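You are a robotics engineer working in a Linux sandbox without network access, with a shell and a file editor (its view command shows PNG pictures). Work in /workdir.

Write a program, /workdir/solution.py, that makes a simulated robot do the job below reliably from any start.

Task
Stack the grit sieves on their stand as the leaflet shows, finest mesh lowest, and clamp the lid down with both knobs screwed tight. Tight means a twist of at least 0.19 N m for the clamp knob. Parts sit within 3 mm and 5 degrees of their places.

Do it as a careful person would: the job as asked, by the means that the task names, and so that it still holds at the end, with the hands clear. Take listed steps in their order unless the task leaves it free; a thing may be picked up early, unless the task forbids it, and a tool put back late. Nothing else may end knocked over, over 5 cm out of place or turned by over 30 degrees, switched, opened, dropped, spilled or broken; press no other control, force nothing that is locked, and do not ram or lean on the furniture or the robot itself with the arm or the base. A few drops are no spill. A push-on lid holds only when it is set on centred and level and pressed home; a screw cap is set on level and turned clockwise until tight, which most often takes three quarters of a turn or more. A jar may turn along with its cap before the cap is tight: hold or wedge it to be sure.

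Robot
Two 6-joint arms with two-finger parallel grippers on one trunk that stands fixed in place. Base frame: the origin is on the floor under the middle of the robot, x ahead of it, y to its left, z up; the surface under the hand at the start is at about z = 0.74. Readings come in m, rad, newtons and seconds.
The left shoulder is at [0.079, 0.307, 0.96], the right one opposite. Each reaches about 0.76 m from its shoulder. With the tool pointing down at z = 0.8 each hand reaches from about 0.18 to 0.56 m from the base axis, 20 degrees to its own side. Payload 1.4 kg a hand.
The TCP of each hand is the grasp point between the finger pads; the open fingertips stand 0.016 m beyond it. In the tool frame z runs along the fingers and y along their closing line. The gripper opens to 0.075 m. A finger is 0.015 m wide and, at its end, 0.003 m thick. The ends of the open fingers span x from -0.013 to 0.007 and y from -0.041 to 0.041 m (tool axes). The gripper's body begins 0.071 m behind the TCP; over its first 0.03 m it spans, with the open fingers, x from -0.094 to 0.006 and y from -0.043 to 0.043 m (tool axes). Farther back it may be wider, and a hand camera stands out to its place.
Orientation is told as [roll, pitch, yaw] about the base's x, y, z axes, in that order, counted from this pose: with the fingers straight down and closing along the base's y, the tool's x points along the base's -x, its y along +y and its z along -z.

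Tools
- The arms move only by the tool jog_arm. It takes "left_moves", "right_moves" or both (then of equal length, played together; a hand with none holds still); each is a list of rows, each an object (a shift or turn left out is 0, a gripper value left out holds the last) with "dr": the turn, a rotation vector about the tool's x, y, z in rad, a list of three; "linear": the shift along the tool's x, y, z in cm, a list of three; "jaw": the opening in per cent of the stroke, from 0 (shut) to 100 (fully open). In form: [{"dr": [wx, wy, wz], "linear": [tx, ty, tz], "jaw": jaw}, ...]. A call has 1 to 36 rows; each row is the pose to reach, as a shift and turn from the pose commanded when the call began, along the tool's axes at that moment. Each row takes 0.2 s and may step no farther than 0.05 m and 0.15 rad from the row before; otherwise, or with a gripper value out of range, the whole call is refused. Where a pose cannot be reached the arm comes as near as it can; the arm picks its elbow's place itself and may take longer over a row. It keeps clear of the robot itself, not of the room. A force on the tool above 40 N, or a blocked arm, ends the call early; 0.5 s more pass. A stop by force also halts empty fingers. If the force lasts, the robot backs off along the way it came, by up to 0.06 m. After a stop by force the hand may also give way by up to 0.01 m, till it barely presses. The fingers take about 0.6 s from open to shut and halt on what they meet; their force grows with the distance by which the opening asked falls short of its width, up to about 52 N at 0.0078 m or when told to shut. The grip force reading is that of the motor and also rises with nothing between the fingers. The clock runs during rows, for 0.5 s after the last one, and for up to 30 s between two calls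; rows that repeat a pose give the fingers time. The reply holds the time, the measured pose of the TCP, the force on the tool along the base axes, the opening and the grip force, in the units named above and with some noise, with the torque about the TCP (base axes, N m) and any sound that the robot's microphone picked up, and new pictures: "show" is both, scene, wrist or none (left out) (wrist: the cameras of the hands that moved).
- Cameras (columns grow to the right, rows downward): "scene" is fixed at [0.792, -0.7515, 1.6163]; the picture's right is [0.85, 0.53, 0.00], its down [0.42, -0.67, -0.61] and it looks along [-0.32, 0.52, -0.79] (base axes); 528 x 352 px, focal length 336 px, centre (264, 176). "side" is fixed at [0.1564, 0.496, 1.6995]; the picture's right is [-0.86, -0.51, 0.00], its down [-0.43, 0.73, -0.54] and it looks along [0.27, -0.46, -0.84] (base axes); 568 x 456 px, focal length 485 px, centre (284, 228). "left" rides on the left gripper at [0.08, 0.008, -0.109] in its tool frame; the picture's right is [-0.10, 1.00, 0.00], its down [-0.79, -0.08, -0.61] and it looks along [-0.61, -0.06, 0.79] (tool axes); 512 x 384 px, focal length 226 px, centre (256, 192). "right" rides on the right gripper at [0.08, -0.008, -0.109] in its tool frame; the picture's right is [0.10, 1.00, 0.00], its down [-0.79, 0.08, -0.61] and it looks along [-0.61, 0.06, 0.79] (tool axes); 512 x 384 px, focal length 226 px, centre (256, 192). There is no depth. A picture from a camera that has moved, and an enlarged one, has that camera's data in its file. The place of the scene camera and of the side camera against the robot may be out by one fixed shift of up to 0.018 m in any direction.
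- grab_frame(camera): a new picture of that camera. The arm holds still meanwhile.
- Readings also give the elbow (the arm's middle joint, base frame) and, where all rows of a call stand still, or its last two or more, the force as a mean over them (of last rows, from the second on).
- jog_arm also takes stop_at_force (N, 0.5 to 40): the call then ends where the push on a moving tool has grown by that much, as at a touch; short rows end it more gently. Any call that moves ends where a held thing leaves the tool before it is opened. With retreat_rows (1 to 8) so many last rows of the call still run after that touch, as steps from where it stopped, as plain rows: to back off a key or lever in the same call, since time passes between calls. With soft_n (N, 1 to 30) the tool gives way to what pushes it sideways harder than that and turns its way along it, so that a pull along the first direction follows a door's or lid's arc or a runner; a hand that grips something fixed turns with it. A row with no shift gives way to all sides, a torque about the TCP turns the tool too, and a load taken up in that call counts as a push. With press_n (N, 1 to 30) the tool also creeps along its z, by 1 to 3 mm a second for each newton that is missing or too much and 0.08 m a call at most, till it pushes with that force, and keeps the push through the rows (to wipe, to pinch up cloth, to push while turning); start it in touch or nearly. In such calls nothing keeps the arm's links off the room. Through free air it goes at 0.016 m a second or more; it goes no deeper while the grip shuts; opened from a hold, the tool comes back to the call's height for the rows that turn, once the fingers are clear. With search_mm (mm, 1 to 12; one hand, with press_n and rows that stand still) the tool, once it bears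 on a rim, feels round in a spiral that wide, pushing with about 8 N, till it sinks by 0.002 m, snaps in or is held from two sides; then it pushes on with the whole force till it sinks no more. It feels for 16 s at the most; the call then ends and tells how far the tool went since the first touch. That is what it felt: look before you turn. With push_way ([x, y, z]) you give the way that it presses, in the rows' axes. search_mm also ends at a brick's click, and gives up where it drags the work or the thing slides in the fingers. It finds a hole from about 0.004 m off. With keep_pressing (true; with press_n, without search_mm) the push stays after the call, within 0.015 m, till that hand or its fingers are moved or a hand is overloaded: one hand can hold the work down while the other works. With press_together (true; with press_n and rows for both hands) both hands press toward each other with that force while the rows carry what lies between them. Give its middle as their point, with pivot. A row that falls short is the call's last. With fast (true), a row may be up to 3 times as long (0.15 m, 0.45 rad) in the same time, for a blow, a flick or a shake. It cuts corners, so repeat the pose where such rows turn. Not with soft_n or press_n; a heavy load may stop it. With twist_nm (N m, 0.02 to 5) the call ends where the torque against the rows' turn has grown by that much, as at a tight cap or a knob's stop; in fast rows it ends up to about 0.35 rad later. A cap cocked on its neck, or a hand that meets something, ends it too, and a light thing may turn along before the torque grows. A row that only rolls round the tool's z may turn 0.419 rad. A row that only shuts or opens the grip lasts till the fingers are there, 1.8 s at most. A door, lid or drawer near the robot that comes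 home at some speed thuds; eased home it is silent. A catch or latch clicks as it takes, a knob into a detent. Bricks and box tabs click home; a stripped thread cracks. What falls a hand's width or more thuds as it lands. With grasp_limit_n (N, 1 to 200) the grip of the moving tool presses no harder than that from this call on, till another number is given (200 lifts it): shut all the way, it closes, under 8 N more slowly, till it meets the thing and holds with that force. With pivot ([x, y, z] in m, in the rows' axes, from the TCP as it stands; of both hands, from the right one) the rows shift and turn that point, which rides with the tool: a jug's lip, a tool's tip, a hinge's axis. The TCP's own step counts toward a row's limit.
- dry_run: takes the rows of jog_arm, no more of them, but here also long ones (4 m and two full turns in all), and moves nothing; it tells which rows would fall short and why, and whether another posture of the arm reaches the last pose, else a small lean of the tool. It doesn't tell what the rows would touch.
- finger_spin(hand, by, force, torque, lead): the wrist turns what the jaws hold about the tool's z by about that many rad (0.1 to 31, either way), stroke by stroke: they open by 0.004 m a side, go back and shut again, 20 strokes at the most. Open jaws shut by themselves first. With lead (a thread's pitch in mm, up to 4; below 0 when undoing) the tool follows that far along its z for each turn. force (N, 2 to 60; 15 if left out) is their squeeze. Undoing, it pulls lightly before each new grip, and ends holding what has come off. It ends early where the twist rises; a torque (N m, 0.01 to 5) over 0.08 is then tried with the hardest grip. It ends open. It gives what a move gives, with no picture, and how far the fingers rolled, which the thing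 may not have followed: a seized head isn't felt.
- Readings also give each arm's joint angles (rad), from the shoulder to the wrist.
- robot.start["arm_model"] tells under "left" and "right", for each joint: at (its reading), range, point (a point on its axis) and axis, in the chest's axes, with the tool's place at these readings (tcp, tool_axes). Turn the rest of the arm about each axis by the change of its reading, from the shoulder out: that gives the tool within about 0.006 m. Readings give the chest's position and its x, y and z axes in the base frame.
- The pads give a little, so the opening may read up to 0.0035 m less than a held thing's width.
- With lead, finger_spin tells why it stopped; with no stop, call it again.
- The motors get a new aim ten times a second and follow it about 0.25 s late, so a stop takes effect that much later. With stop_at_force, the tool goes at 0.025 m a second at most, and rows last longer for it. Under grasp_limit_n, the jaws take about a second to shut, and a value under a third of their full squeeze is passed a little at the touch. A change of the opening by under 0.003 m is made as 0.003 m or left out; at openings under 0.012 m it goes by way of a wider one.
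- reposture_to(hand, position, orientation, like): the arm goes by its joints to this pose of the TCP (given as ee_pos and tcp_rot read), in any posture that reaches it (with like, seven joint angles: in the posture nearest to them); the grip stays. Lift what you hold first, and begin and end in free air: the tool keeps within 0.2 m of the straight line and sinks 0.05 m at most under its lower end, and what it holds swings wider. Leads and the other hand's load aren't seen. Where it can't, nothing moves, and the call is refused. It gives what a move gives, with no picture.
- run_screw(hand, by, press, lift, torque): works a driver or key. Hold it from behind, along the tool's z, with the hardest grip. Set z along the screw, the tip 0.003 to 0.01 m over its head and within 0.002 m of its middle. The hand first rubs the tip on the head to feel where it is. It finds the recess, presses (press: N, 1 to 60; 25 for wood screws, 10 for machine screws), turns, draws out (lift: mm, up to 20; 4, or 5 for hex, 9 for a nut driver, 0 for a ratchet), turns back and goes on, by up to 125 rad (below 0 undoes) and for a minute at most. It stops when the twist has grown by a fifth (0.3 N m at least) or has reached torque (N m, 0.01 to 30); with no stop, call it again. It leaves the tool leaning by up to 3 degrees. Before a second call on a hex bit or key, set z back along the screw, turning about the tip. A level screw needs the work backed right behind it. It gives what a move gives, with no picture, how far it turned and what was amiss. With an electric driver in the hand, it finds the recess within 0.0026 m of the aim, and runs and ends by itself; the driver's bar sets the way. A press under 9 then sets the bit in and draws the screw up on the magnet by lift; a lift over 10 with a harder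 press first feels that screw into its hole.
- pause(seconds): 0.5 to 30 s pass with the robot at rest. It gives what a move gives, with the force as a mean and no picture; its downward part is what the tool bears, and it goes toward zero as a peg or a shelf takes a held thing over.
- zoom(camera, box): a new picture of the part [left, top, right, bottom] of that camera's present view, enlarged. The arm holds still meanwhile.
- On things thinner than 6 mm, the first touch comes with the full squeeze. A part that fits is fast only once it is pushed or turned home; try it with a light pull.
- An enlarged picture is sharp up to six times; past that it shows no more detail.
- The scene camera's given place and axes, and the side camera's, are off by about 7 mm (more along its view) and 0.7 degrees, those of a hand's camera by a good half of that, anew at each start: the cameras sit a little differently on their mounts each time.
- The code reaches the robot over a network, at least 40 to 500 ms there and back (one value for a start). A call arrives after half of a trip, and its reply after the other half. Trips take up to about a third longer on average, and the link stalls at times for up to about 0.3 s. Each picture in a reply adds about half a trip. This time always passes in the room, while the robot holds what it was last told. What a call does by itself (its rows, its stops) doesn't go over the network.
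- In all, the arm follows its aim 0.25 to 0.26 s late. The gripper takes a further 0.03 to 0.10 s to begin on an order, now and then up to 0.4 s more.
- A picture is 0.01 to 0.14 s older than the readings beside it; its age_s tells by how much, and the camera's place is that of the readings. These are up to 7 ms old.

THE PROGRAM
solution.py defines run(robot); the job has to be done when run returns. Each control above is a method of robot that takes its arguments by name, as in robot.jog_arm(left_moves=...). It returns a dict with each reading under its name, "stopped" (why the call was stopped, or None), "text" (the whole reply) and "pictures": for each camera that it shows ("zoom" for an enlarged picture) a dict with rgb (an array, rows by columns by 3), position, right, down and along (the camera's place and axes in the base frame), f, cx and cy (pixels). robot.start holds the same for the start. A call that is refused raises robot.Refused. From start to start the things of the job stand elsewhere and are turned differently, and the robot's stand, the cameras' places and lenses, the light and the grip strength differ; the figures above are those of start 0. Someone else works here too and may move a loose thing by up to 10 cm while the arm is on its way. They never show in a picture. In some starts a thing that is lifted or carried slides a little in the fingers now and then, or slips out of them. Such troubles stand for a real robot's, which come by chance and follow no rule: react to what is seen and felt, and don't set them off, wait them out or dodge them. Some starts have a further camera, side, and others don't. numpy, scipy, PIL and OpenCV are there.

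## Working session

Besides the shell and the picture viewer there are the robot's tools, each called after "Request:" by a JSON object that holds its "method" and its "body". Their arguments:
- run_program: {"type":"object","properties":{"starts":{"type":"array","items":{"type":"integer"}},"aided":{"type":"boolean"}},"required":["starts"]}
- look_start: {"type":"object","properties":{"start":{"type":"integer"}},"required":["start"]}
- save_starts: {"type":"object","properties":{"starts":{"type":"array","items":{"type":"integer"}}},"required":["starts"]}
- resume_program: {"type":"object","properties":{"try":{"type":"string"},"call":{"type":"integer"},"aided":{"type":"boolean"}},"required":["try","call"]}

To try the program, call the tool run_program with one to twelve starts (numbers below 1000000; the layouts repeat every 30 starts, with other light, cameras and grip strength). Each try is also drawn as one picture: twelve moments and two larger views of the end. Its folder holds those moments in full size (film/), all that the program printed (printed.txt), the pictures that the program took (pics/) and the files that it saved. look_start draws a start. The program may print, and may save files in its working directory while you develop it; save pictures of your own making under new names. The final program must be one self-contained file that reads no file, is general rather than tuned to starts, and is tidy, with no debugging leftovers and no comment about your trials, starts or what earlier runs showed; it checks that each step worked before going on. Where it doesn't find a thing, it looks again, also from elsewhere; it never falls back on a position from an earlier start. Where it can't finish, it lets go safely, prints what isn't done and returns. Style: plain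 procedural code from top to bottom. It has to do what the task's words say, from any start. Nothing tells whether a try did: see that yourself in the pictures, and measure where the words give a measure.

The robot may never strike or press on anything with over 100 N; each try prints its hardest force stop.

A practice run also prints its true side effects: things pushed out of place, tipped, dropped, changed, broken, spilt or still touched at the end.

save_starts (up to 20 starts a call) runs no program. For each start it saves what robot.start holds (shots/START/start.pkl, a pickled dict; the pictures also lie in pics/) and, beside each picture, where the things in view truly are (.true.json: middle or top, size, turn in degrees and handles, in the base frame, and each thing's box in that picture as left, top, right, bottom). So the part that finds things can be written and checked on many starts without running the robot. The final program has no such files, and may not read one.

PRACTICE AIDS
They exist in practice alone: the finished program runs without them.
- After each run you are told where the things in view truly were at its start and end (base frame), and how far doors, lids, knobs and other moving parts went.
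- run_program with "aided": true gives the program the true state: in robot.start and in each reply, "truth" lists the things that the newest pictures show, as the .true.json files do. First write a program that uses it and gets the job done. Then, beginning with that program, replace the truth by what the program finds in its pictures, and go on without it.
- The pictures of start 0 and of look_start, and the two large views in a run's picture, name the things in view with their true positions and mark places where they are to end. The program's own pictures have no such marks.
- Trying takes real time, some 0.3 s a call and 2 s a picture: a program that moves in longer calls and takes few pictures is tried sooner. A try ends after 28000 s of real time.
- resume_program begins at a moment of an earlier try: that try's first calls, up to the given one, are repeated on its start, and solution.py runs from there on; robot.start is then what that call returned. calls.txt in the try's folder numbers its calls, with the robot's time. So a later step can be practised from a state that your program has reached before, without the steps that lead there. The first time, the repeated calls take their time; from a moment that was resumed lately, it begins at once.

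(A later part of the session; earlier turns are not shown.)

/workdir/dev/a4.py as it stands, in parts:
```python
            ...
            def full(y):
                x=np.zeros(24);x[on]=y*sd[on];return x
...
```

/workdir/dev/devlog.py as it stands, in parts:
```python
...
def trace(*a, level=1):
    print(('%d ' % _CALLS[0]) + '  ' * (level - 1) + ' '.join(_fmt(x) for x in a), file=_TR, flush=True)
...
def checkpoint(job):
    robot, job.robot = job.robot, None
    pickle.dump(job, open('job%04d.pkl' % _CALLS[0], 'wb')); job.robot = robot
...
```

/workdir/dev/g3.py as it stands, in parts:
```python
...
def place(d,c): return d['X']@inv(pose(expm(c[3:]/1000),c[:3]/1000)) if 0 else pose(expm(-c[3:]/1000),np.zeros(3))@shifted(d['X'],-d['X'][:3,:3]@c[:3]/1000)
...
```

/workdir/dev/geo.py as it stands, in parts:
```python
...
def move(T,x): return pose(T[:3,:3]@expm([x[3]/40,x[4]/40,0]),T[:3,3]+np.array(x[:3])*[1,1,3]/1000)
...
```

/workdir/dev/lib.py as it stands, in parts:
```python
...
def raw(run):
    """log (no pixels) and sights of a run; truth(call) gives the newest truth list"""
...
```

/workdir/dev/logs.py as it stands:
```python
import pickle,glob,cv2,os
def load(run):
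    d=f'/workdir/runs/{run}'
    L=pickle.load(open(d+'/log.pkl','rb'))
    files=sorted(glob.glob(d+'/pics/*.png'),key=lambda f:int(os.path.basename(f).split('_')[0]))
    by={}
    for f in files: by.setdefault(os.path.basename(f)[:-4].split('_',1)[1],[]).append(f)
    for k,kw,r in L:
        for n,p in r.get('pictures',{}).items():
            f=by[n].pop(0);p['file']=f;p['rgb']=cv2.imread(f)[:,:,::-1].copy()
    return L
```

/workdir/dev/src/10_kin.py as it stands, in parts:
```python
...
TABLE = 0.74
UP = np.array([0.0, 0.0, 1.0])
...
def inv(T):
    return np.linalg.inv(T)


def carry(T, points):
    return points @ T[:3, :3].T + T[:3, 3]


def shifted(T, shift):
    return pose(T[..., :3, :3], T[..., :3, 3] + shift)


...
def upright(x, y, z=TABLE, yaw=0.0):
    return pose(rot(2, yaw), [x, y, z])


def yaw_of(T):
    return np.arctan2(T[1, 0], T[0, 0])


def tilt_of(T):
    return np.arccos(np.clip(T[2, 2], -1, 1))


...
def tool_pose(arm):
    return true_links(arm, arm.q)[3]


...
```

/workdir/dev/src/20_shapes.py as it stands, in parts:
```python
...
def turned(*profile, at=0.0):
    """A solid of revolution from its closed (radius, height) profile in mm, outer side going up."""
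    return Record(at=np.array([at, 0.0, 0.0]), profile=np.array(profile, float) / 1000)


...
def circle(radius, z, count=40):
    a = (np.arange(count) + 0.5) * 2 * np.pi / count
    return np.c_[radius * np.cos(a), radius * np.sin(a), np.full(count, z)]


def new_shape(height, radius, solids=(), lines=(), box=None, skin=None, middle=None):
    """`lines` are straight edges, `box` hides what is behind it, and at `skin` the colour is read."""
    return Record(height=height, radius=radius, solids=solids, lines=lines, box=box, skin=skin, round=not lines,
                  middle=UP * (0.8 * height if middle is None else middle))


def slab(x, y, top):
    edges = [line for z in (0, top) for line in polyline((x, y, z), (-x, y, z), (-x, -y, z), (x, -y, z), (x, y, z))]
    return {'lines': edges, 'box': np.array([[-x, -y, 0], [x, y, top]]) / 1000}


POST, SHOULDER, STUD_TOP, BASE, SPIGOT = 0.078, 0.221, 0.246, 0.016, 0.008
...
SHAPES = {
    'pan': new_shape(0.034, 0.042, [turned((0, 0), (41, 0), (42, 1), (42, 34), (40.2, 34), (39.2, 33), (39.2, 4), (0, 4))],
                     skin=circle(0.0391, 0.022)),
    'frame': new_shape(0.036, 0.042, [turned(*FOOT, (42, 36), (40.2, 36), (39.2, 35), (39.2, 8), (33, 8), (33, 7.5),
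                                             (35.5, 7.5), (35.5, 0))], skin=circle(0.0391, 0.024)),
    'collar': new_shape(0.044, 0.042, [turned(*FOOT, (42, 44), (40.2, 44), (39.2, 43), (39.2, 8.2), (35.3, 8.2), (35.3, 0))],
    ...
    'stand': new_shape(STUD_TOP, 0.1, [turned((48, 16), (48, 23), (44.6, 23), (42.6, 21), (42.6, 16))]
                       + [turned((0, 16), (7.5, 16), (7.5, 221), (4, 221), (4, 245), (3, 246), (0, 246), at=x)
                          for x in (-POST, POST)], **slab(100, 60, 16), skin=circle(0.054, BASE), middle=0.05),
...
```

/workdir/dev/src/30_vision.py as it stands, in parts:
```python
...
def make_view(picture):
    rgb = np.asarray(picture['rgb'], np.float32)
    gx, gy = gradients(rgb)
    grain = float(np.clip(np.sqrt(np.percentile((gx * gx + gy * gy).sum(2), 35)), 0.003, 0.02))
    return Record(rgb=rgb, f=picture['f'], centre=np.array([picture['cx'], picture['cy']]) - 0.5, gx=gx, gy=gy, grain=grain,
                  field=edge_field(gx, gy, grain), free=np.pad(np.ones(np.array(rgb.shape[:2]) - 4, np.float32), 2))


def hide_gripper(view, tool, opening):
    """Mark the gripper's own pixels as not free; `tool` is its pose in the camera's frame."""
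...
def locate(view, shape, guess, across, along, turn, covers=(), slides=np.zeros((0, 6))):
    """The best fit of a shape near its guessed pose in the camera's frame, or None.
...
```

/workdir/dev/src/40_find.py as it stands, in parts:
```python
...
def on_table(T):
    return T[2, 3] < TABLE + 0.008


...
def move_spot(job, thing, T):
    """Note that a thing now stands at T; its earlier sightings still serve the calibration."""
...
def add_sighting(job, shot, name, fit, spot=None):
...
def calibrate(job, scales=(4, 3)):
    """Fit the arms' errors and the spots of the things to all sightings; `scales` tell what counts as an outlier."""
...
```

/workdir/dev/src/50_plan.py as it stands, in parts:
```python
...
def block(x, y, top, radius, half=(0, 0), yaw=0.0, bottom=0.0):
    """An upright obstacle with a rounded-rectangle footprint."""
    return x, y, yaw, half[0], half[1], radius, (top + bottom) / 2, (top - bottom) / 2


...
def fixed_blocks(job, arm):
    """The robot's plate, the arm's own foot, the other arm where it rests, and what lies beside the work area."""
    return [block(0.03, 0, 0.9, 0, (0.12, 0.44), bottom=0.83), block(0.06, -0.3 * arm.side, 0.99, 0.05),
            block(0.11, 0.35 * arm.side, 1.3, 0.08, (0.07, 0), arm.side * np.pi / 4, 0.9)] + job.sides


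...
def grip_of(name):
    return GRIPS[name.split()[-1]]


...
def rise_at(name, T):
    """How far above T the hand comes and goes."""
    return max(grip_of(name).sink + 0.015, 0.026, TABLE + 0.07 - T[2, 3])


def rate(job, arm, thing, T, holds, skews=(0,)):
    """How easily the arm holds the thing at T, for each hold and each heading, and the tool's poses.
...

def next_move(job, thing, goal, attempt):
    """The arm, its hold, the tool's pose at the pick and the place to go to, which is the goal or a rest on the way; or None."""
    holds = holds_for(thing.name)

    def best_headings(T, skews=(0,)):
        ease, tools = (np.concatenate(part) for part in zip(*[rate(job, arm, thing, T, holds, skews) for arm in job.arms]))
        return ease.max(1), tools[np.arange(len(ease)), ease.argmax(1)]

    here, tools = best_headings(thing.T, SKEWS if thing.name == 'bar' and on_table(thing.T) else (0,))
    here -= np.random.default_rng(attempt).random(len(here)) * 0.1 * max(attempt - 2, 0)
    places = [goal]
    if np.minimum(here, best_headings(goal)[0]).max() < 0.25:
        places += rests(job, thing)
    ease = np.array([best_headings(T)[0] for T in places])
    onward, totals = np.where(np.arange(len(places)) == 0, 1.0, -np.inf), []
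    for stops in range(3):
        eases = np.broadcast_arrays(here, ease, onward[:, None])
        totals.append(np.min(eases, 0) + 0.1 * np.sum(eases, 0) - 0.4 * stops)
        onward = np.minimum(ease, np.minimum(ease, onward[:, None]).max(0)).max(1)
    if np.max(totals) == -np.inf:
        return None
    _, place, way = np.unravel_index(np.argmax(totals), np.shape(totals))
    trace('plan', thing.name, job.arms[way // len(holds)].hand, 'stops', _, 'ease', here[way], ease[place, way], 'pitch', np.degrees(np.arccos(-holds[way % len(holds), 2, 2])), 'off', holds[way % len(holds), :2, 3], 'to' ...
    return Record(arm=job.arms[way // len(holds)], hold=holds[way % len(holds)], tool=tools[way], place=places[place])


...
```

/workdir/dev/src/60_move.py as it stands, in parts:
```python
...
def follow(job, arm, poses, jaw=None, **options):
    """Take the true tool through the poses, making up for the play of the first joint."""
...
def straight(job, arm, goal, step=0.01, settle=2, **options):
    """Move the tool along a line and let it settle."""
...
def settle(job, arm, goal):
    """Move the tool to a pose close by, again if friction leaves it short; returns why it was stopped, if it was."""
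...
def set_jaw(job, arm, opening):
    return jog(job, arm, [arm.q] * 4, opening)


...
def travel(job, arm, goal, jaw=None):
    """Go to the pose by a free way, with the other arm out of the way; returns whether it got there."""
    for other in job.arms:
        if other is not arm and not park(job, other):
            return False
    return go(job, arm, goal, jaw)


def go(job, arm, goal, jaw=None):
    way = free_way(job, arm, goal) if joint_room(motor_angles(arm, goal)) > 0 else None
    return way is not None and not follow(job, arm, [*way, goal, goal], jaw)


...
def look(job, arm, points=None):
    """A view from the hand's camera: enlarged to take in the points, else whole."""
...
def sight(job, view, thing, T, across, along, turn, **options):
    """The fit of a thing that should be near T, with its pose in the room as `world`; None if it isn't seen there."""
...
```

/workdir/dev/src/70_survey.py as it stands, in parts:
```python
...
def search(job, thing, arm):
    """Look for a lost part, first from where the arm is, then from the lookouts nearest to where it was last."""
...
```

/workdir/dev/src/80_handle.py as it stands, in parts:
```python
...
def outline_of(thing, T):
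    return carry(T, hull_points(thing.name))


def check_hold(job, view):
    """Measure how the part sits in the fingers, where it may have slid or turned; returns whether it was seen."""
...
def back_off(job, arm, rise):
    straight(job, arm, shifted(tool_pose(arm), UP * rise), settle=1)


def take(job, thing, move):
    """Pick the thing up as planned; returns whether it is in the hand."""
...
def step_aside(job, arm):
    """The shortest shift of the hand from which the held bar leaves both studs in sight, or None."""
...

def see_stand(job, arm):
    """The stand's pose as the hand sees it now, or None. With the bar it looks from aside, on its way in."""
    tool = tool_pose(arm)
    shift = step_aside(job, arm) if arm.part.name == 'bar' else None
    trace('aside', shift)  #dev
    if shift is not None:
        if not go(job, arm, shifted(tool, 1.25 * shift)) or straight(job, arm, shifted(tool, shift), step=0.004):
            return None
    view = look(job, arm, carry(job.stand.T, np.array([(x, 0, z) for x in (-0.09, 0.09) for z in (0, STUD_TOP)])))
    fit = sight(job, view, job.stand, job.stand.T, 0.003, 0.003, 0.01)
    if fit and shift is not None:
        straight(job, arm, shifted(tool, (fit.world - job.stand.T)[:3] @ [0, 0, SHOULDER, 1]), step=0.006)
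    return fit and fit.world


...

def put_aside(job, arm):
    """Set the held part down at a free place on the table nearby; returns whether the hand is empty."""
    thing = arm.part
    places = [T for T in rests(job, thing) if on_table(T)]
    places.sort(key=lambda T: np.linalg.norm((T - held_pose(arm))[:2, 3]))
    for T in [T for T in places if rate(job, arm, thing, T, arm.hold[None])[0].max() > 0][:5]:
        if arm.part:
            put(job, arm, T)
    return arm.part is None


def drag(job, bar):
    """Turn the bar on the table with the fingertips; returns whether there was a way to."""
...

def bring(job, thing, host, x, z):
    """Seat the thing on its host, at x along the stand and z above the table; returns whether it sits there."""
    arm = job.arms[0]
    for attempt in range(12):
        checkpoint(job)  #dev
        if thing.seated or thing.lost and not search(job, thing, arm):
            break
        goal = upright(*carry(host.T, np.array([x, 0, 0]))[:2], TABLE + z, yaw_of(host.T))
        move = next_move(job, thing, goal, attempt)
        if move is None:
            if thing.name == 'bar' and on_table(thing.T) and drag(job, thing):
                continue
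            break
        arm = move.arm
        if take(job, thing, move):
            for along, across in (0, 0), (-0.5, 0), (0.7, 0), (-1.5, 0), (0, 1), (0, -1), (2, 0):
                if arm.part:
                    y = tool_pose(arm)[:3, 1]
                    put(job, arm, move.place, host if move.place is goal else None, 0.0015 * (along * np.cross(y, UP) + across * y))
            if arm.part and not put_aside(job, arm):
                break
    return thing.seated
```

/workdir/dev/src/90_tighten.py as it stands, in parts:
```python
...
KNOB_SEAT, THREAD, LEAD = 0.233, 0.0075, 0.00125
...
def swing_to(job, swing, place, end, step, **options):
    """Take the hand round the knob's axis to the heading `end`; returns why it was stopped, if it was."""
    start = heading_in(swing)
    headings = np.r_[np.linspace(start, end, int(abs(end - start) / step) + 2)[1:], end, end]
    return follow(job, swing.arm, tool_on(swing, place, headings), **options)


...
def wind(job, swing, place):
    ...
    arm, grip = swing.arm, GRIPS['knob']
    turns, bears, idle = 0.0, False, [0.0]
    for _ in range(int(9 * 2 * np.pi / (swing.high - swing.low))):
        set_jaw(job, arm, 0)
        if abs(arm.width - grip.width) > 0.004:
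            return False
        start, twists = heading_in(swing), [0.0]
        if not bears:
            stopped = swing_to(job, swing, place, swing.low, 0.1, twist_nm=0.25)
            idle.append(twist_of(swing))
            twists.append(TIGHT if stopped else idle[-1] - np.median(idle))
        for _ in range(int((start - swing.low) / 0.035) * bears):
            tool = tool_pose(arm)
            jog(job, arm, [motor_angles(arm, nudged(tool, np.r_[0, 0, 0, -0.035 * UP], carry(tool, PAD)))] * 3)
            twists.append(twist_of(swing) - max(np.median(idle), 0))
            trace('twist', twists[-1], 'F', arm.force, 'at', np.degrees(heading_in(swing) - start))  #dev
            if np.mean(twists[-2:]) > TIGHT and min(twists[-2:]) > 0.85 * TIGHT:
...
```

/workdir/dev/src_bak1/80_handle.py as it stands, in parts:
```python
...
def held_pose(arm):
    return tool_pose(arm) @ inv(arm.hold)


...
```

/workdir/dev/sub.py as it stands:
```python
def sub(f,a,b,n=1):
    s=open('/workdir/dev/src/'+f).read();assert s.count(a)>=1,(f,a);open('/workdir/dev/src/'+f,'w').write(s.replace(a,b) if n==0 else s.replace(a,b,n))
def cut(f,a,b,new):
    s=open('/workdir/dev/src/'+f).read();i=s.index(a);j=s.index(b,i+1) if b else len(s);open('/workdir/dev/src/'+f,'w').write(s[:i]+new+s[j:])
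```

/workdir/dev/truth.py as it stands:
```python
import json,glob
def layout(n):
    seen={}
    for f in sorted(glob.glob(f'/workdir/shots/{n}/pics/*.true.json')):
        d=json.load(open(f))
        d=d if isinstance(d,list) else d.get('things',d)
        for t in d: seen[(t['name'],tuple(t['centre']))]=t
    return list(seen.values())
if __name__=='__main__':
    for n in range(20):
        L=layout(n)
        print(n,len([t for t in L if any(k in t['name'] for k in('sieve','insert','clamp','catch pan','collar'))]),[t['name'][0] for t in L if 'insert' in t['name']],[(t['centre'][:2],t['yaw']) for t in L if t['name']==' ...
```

```bash
cd /workdir/dev; cat > k4.py <<'E'
from lib import *
C=pickle.load(open('/tmp/k2.pkl','rb'));C=[c for c in C if c['z']<.981]
def stand(r,zc,rt,top=246):
    return new_shape(STUD_TOP, 0.1, [turned((48, 16), (48, 23), (44.6, 23), (42.6, 21), (42.6, 16))]
                       + [turned((0, 16), (7.5, 16), (7.5, 221), (r, 221), (r, zc), (rt, top), (0, top), at=x)
                          for x in (-POST, POST)], **slab(100, 60, 16), skin=circle(0.054, BASE), middle=0.05)
V={v:stand(*v) for v in ((4,245,3),(4,244,2.8),(3.8,244,2.8),(3.8,244,2.5),(3.7,244.5,2.7),(3.8,243.5,2.8),(3.8,244.5,2.8,246.5),(3.8,243.5,2.8,245.5))}
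R={}
for c in C:
  for s in c['pre']:
    s=Record(**s);v=make_view(s.pic);hide_gripper(v,inv(s.eye),s.width+.002);cov=[(SHAPES[k],T) for k,T in s.cov];ci=inv(s.camera)
    tru=c['knob'][:3,3];ray=tru-s.camera[:3,3];f=ray*[1,1,0]/np.hypot(*ray[:2]);l=np.cross(UP,f)
    top=np.array([POST*np.sign((inv(s.T)@np.r_[tru,1])[0]),0,.2405])
    slides = np.c_[np.diag([0.0004, 0.002, 0.0004]) @ inv(s.eye)[:3,:3].T, np.zeros((3,3))]
    for k,sh in V.items():
        fit=locate(v,sh,ci@s.T,.0002,.0002,.001,cov,slides)
        d=1000*(carry(s.camera@fit.T,top)-tru) if fit else np.full(3,np.nan);R.setdefault(k,[]).append((d@f,d@l,d[2],fit.score if fit else 0))
for k,E in R.items():
    E=np.array(E);print('%26s'%str(k),'nan',np.isnan(E[:,0]).sum(),'mean',np.nanmean(E,0).round(2),'sd',np.nanstd(E,0).round(2),'max',np.nanmax(abs(E[:,:3]),0).round(1),'low',np.sort(E[:,3])[:4].round(2))
E
python k4.py
```

```text
               (4, 245, 3) nan 0 mean [ 0.87 -0.04  0.53  0.6 ] sd [0.48 0.49 0.82 0.15] max [1.7 1.4 2.4] low [0.29 0.34 0.39 0.41]
             (4, 244, 2.8) nan 0 mean [ 0.66 -0.04  0.37  0.58] sd [0.43 0.49 0.43 0.1 ] max [1.5 1.4 1.4] low [0.35 0.38 0.4  0.41]
           (3.8, 244, 2.8) nan 0 mean [ 0.21 -0.01  0.59  0.42] sd [0.63 0.49 0.55 0.09] max [1.5 1.3 1.8] low [0.23 0.29 0.31 0.31]
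           (3.8, 244, 2.5) nan 0 mean [ 0.36 -0.    0.52  0.38] sd [0.66 0.46 0.58 0.09] max [1.5 1.2 1.9] low [0.26 0.27 0.27 0.28]
         (3.7, 244.5, 2.7) nan 0 mean [0.55 0.07 0.49 0.39] sd [0.53 0.5  0.54 0.1 ] max [1.9 1.2 1.9] low [0.25 0.27 0.28 0.28]
         (3.8, 243.5, 2.8) nan 0 mean [0.38 0.01 0.6  0.39] sd [0.58 0.55 0.61 0.08] max [1.3 1.3 2. ] low [0.29 0.29 0.29 0.3 ]
  (3.8, 244.5, 2.8, 246.5) nan 0 mean [ 0.12 -0.    0.47  0.44] sd [0.79 0.49 0.6  0.08] max [1.6 1.3 2.5] low [0.26 0.33 0.33 0.34]
  (3.8, 243.5, 2.8, 245.5) nan 0 mean [0.55 0.03 0.83 0.42] sd [0.56 0.48 0.64 0.08] max [1.3 1.3 2. ] low [0.29 0.3  0.31 0.32]
```

```bash
cd /workdir/dev; cp -r src src_bak3; cat sub.py; python - <<'E'
from sub import *
sub('20_shapes.py',"(4, 245), (3, 246)","(4, 244), (2.8, 246)")
sub('50_plan.py',"block(0.03, 0, 0.9, 0, (0.12, 0.44), bottom=0.83)","block(0.03, 0, 0.9, 0.008, (0.12, 0.44), bottom=0.83)")
sub('50_plan.py','''def next_move(job, thing, goal, attempt):
    """The arm, its hold, the tool's pose at the pick and the place to go to, which is the goal or a rest on the way; or None."""''','''def next_move(job, thing, goal, failed):
    """The arm, its hold, the tool's pose at the pick and the place to go to, which is the goal or a rest on the way; or None.

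    Holds like those of the `failed` moves are the less liked.
    """''')
sub('50_plan.py',"""    here -= np.random.default_rng(attempt).random(len(here)) * 0.1 * max(attempt - 2, 0)
""","""    for move in failed:
        unlike = np.linalg.norm((holds - move.hold)[:, :3] * [4, 0, 0, 30], axis=(1, 2))
        here -= 0.2 * np.concatenate([np.exp(-unlike ** 2) * (arm is move.arm) for arm in job.arms])
""")
cut('80_handle.py','def see_stand(','def put_aside(','''def see_stand(job, arm, *doubt):
    """The stand's pose as the hand sees it from where it is, or None."""
    view = look(job, arm, carry(job.stand.T, np.array([(x, 0, z) for x in (-0.09, 0.09) for z in (0, STUD_TOP)])))
    fit = sight(job, view, job.stand, job.stand.T, *doubt)
    return fit and fit.world


def see_studs(job, arm):
    """The stand's pose, seen from a little aside because the held bar hides the studs; or None."""
    tool, shift = tool_pose(arm), step_aside(job, arm)
    trace('aside', shift)  #dev
    if shift is not None:
        if not go(job, arm, shifted(tool, 1.25 * shift)) or straight(job, arm, shifted(tool, shift), step=0.004):
            return None
    stand = see_stand(job, arm, 0.003, 0.003, 0.01)
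    if stand is not None and shift is not None:
        straight(job, arm, shifted(tool, (stand - job.stand.T)[:3] @ [0, 0, SHOULDER, 1]), step=0.006)
    return stand


def see_host(job, view, host):
    """The pose of what the held part is to sit on, or None. A stud is too thin to show its distance; the map tells that."""
    if view.arm.part.name == 'knob':
        slides = np.c_[np.diag([0.0004, 0.002, 0.0004]) @ view.arm.eye[:3, :3], np.zeros((3, 3))]
        fit = sight(job, view, host, host.T, 0.0002, 0.0002, 0.001, slides=slides)
    else:
        fit = sight(job, view, host, host.T, 0.003, 0.003, 0.01)
    return fit and fit.world


def line_up(job, arm, aim, host, offset):
    """Bring the held part just above its seat by what the camera shows; returns the pose to lower it to, or None."""
    thing, seat, grip = arm.part, inv(host.T) @ aim, grip_of(arm.part.name)
    clear = grip.sink + 0.004
    seen = see_studs(job, arm) if thing.name == 'bar' else None
    for tries in range(6):
        if not arm.part:
            return None
        view = look(job, arm, np.vstack([outline_of(thing, held_pose(arm)), outline_of(thing, aim)]))
        if not check_hold(job, view):
            return None
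        seen = seen if thing.name == 'bar' else see_host(job, view, host)
        if seen is None:
            return None
        aim = upright(*((seen @ seat)[:3, 3] + offset), yaw_of(seen @ seat))
        miss = (held_pose(arm) - aim)[:3, 3] - UP * clear
        trace('miss', np.round(1000 * miss, 1), 'tilt', np.degrees(tilt_of(held_pose(arm))), 'yaw', np.degrees(yaw_of(inv(aim) @ held_pose(arm))))  #dev
        if abs(miss[2]) < 0.003 and np.hypot(*miss[:2]) < grip.slack + 0.00015 * tries and tilt_of(held_pose(arm)) < 0.02:
            break
        if settle(job, arm, shifted(aim, UP * clear) @ arm.hold):
            return None
    return aim


def lower(job, arm, aim):
    """Lower the held part straight down to the height of `aim`; returns whether it got there level.

    A leaning hand gives way forward as it presses, so a part that catches on an edge is drawn back once, to let it slip in.
    """
    stopped = straight(job, arm, shifted(tool_pose(arm), UP * (aim - held_pose(arm))[2, 3] - UP * 0.001), step=0.004, stop_at_force=12)
    if arm.part and not stopped and held_pose(arm)[2, 3] > aim[2, 3] + 0.0025:
        trace('rock', np.round(1000 * (held_pose(arm) - aim)[:3, 3], 1))  #dev
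        tool = tool_pose(arm)
        back = np.cross(UP, tool[:3, 1])
        follow(job, arm, [shifted(tool, 0.001 * (k * back - UP)) for k in (1, 2, 3, 4, 5, 6, 6, 4, 2, 1, 1, 1)])
    if arm.part and not check_hold(job, look(job, arm, outline_of(arm.part, aim))) and 'insert' not in arm.part.name:
        return False
    trace('down', np.round(1000 * (held_pose(arm) - aim)[:3, 3], 1), 'tilt', np.degrees(tilt_of(held_pose(arm))))  #dev
    return arm.part is not None and held_pose(arm)[2, 3] < aim[2, 3] + 0.003 and tilt_of(held_pose(arm)) < 0.04


def centre(job, arm):
    """Draw the top of the stack, by the ring in the hand, onto the stand's axis: the play of its joints adds up."""
    stand, T = see_stand(job, arm, 0.002, 0.001, 0.003), held_pose(arm)
    lean = np.zeros(3) if stand is None else (carry(stand, UP * (T[2, 3] - TABLE)) - T[:3, 3]) * [1, 1, 0]
    trace('lean', 1000 * lean)  #dev
    if np.linalg.norm(lean) > 0.0008:
        settle(job, arm, shifted(tool_pose(arm), lean * min(1, 0.0025 / np.linalg.norm(lean)) + UP * 0.0007))


def put(job, arm, place, host=None, offset=np.zeros(3)):
    """Set the held part down at the place, lined up with its host if it has one; returns whether it was let go there."""
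    thing, grip, rise = arm.part, grip_of(arm.part.name), rise_at(arm.part.name, place)
    ease, tools = rate(job, arm, thing, place, arm.hold[None])
    if ease.max() == -np.inf or not travel(job, arm, shifted(tools[0, ease.argmax()], UP * rise)):
        return False
    aim = tools[0, ease.argmax()] @ inv(arm.hold)
    if host:
        aim = line_up(job, arm, aim, host, offset - 0.0022 * tool_pose(arm)[:3, 2] * [1, 1, 0] * (thing.name == 'knob'))
    else:
        check_hold(job, look(job, arm, outline_of(thing, held_pose(arm))))
        straight(job, arm, shifted(aim, UP * 0.012) @ arm.hold, stop_at_force=12)
    stages = (0.018, 0) if host and thing.name == 'bar' else (0,)
    if aim is None or not all(arm.part and lower(job, arm, shifted(aim, UP * stage)) for stage in stages):
        back_off(job, arm, place[2, 3] + rise - held_pose(arm)[2, 3])
        return False
    if host and thing.name in ('frame', 'collar', 'lid'):
        centre(job, arm)
        aim = upright(*held_pose(arm)[:2, 3], aim[2, 3])
    arm.part = None
    set_jaw(job, arm, grip.opening)
    move_spot(job, thing, upright(*aim[:2, 3], place[2, 3], yaw_of(aim)))
    back_off(job, arm, rise)
    view = look(job, arm, outline_of(thing, aim))
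    fit = sight(job, view, thing, aim, 0.003, 0.003, 0.04)
    if not fit:
        thing.lost = True
    elif (np.linalg.norm((fit.world - aim)[:2, 3]) > 0.006 or tilt_of(fit.world) > 0.055
          or fit.world[2, 3] > aim[2, 3] + (0.006 if 'insert' in thing.name else 0.003)):
        trace('NOT SEATED')  #dev
        move_spot(job, thing, fit.world)
    else:
        thing.seated = host is not None
        if 'insert' not in thing.name or not host:
            add_sighting(job, view, thing.name, fit, thing)
            calibrate(job)
    return True


''')
E
python - <<'E'
import sys;sys.path.insert(0,'/workdir/dev')
from lib import *
# post-release insert fits and held-insert fits at 'down'
for d in sorted(glob.glob('/workdir/runs/020_*')):
    run=d.split('/')[-1]
    if not os.path.exists(d+'/log.pkl'): continue
    L,S,truth=raw(run);downs=[int(l.split()[0]) for l in open(d+'/trace.txt') if l.split()[1:2]==['down']];o=run[9:]
    for c in downs:
        k=[s for s in S if s.call==c and 'insert' in s.name and s.T[2,3]>.77]
        if not k: continue
        p=[s for s in S if s.call==c+3 and 'insert' in s.name and not s.held]
        f=lambda s:'none' if not s.fit else '%.2f/%.2f/%d'%(s.fit.score,s.fit.share,1000*np.linalg.norm((s.fit.world-s.T)[:3,3]))
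        el=np.degrees(np.arcsin(-k[0].camera[2,2]))
        if el<22: o+=f' | el{el:.0f} '+' '.join(map(f,k))+(' post '+f(p[0]) if p else '')
    print(o)
E
```

```text
def sub(f,a,b,n=1):
    s=open('/workdir/dev/src/'+f).read();assert s.count(a)>=1,(f,a);open('/workdir/dev/src/'+f,'w').write(s.replace(a,b) if n==0 else s.replace(a,b,n))
def cut(f,a,b,new):
    s=open('/workdir/dev/src/'+f).read();i=s.index(a);j=s.index(b,i+1) if b else len(s);open('/workdir/dev/src/'+f,'w').write(s[:i]+new+s[j:])
0
11 | el7 0.32/0.10/1 0.30/0.09/7 post 0.35/0.48/3 | el2 0.23/0.18/3 0.34/0.59/13 | el1 0.17/0.22/3 0.29/0.64/13 | el1 0.14/0.33/5 0.26/0.59/12 | el-5 0.27/0.59/0 0.27/0.59/0 | el7 0.07/0.28/4 0.30/0.12/7 | el7 0.11/0.40/5 0.25/0.58/13 | el7 0.44/0.08/1 0.16/0.22/7 post 0.31/0.49/1
12 | el2 0.88/0.02/0 0.92/0.04/4 | el2 0.93/0.02/0 0.96/0.02/1 | el2 0.87/0.04/3 0.92/0.04/1
15 | el12 0.58/0.19/0 0.58/0.19/0 post 0.40/0.50/1 | el7 0.43/0.11/0 0.33/0.24/11 post 0.38/0.46/1 | el7 0.57/0.05/1 0.04/0.27/10 post 0.33/0.49/3 | el7 0.47/0.06/3 0.28/0.28/10 post 0.44/0.44/2
16 | el8 0.25/0.17/1 0.13/0.14/5 post 0.49/0.51/1 | el7 0.45/0.05/1 0.21/0.14/6 post 0.46/0.45/1
18 | el18 0.53/0.22/0 0.33/0.41/6 post 0.43/0.57/3 | el13 0.53/0.13/0 0.53/0.13/1 post 0.42/0.53/2 | el12 0.68/0.09/3 0.61/0.09/3 | el12 0.70/0.09/3 0.58/0.10/4 | el11 0.68/0.07/3 0.60/0.08/2 | el11 0.69/0.08/3 0.69/0.09/4 | el10 0.65/0.07/2 0.72/0.07/2 post 0.41/0.40/2 | el7 0.66/0.04/2 0.97/0.04/5 | el7 0.86/0.05/1 0.95/0.04/5 | el7 0.96/0.03/1 0.95/0.03/1 post 0.45/0.46/3
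2 | el12 0.57/0.16/0 0.42/0.10/6 post 0.29/0.51/2
5 | el18 0.64/0.17/1 0.65/0.17/1 post 0.40/0.52/3
7 | el8 0.47/0.10/3 0.58/0.08/1 post 0.40/0.48/2 | el17 0.46/0.24/0 0.46/0.24/0 post 0.38/0.53/1
8 | el17 0.65/0.24/0 0.65/0.24/0 post 0.43/0.59/2
9 | el7 0.62/0.05/1 0.59/0.06/9 post 0.61/0.49/1 | el18 0.63/0.22/0 0.63/0.22/0 post 0.48/0.60/2 | el7 0.91/0.04/1 0.24/0.23/7 post 0.46/0.40/3
```

```bash
cd /workdir/dev; grep -n "def see_studs\|def centre\|def see_host" src/80_handle.py; grep -n "failed" src/50_plan.py; python - <<'E'
from sub import *
sub('80_handle.py','''    if arm.part and not check_hold(job, look(job, arm, outline_of(arm.part, aim))) and 'insert' not in arm.part.name:
        return False
''','''    hidden = arm.part and 'insert' in arm.part.name and not on_table(aim)
    if not arm.part or not (hidden or check_hold(job, look(job, arm, outline_of(arm.part, aim)))):
        return False
''')
sub('80_handle.py',"    return arm.part is not None and held_pose(arm)[2, 3] < aim[2, 3] + 0.003 and tilt_of(held_pose(arm)) < 0.04","    return held_pose(arm)[2, 3] < aim[2, 3] + 0.003 and tilt_of(held_pose(arm)) < 0.04")
cut('80_handle.py','def put(job','    ease, tools = rate','''def check_seat(job, arm, thing, aim):
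    """Look at a part that was let go, from higher up if in doubt, and note where it is; returns whether it is at `aim`."""
    for rise in (rise_at(thing.name, aim), 0.04):
        back_off(job, arm, rise)
        view = look(job, arm, outline_of(thing, aim))
        fit = sight(job, view, thing, aim, 0.003, 0.003, 0.04)
        there = (fit is not None and np.linalg.norm((fit.world - aim)[:2, 3]) < 0.006 and tilt_of(fit.world) < 0.055
                 and fit.world[2, 3] < aim[2, 3] + 0.0035)
        if there and fit.score > 0.4:
            break
    if not fit:
        thing.lost = True
    elif not there:
        trace('NOT SEATED')  #dev
        move_spot(job, thing, fit.world)
    elif 'insert' not in thing.name or on_table(aim):
        add_sighting(job, view, thing.name, fit, thing)
        calibrate(job)
    return there


def put(job, arm, place, host=None, offset=np.zeros(3)):
    """Set the held part down at the place, lined up with its host if it has one; returns whether it was let go there."""
    thing, grip, rise = arm.part, grip_of(arm.part.name), rise_at(arm.part.name, place)
''')
cut('80_handle.py','    back_off(job, arm, rise)\n    view = look(job, arm, outline_of(thing, aim))','def put_aside','''    thing.seated = check_seat(job, arm, thing, aim) and host is not None
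    return True


''')
cut('80_handle.py','def bring(',None,'''def bring(job, thing, host, x, z):
    """Seat the thing on its host, at x along the stand and z above the table; returns whether it sits there."""
    arm, failed = job.arms[0], []
    for _ in range(14):
        checkpoint(job)  #dev
        if thing.seated or thing.lost and not search(job, thing, arm):
            break
        goal = upright(*carry(host.T, np.array([x, 0, 0]))[:2], TABLE + z, yaw_of(host.T))
        move = next_move(job, thing, goal, failed)
        if move is None:
            if thing.name == 'bar' and on_table(thing.T) and drag(job, thing):
                continue
            break
        arm = move.arm
        if not take(job, thing, move):
            failed += [move] * (not thing.lost)
            continue
        for along, across in (0, 0), (-1, 0), (1, 0), (0, 1), (0, -1), (-2.5, 0):
            if arm.part:
                y = tool_pose(arm)[:3, 1]
                put(job, arm, move.place, host if move.place is goal else None, 0.0012 * (along * np.cross(y, UP) + across * y))
        failed += [move] * (arm.part is not None)
        if arm.part and not put_aside(job, arm):
            break
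    return thing.seated
''')
sub('90_tighten.py',"stopped = swing_to(job, swing, place, swing.low, 0.1, twist_nm=0.25)","stopped = swing_to(job, swing, place, swing.low, 0.1 if place[2] > TABLE + KNOB_SEAT + 0.002 else 0.06, twist_nm=0.25)")
sub('40_find.py',"    return T[2, 3] < TABLE + 0.008","    return T[2, 3] < TABLE + 0.008 and tilt_of(T) < 0.07")
E
sed -n '/^def put(job/,/^def put_aside/p' src/80_handle.py; grep -n "next_move" *.py | head
```

```text
91:def see_studs(job, arm):
104:def see_host(job, view, host):
155:def centre(job, arm):
245:def next_move(job, thing, goal, failed):
248:    Holds like those of the `failed` moves are the less liked.
257:    for move in failed:
def put(job, arm, place, host=None, offset=np.zeros(3)):
    """Set the held part down at the place, lined up with its host if it has one; returns whether it was let go there."""
    thing, grip, rise = arm.part, grip_of(arm.part.name), rise_at(arm.part.name, place)
    ease, tools = rate(job, arm, thing, place, arm.hold[None])
    if ease.max() == -np.inf or not travel(job, arm, shifted(tools[0, ease.argmax()], UP * rise)):
        return False
    aim = tools[0, ease.argmax()] @ inv(arm.hold)
    if host:
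        aim = line_up(job, arm, aim, host, offset - 0.0022 * tool_pose(arm)[:3, 2] * [1, 1, 0] * (thing.name == 'knob'))
    else:
        check_hold(job, look(job, arm, outline_of(thing, held_pose(arm))))
        straight(job, arm, shifted(aim, UP * 0.012) @ arm.hold, stop_at_force=12)
    stages = (0.018, 0) if host and thing.name == 'bar' else (0,)
    if aim is None or not all(arm.part and lower(job, arm, shifted(aim, UP * stage)) for stage in stages):
        back_off(job, arm, place[2, 3] + rise - held_pose(arm)[2, 3])
        return False
    if host and thing.name in ('frame', 'collar', 'lid'):
        centre(job, arm)
        aim = upright(*held_pose(arm)[:2, 3], aim[2, 3])
    arm.part = None
    set_jaw(job, arm, grip.opening)
    move_spot(job, thing, upright(*aim[:2, 3], place[2, 3], yaw_of(aim)))
    thing.seated = check_seat(job, arm, thing, aim) and host is not None
    return True


def put_aside(job, arm):
p1.py:43:            m=next_move(job,th,goal,0)
p4.py:15:            m=next_move(job,th,goal,0)
p6.py:14:        m=next_move(job,bar,goal,0)
x1.py:12:            move = next_move(job, thing, goal)
```

```bash
cd /workdir/dev && ls && wc -l src/*.py
```

```text
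a1.py
a2.py
a3.py
a4.py
base0.py
build.py
c1.py
d1.py
devlog.py
e1.py
e2.py
e3.py
e4.py
e5.py
f1.py
f2.py
g1.py
g2.py
g3.py
geo.py
k1.py
k2.py
k3.py
k4.py
kin.py
l1.py
l2.py
l3.py
lib.py
logs.py
mask.py
mont.py
mp.py
ms.py
mv.py
p1.py
p2.py
p3.py
p4.py
p5.py
p6.py
p7.py
plan.py
s1.py
shapes.py
src
src_bak1
src_bak2
src_bak3
st.py
sub.py
t1.py
t2.py
t3.py
t4.py
t5.py
t6.py
t7.py
t8.py
track.py
truth.py
x1.py
x2.py
x3.py
x4.py
x5.py
x6.py
  183 src/10_kin.py
   57 src/20_shapes.py
  208 src/30_vision.py
  220 src/40_find.py
  294 src/50_plan.py
  131 src/60_move.py
  123 src/70_survey.py
  268 src/80_handle.py
   99 src/90_tighten.py
   36 src/95_run.py
 1619 total
```

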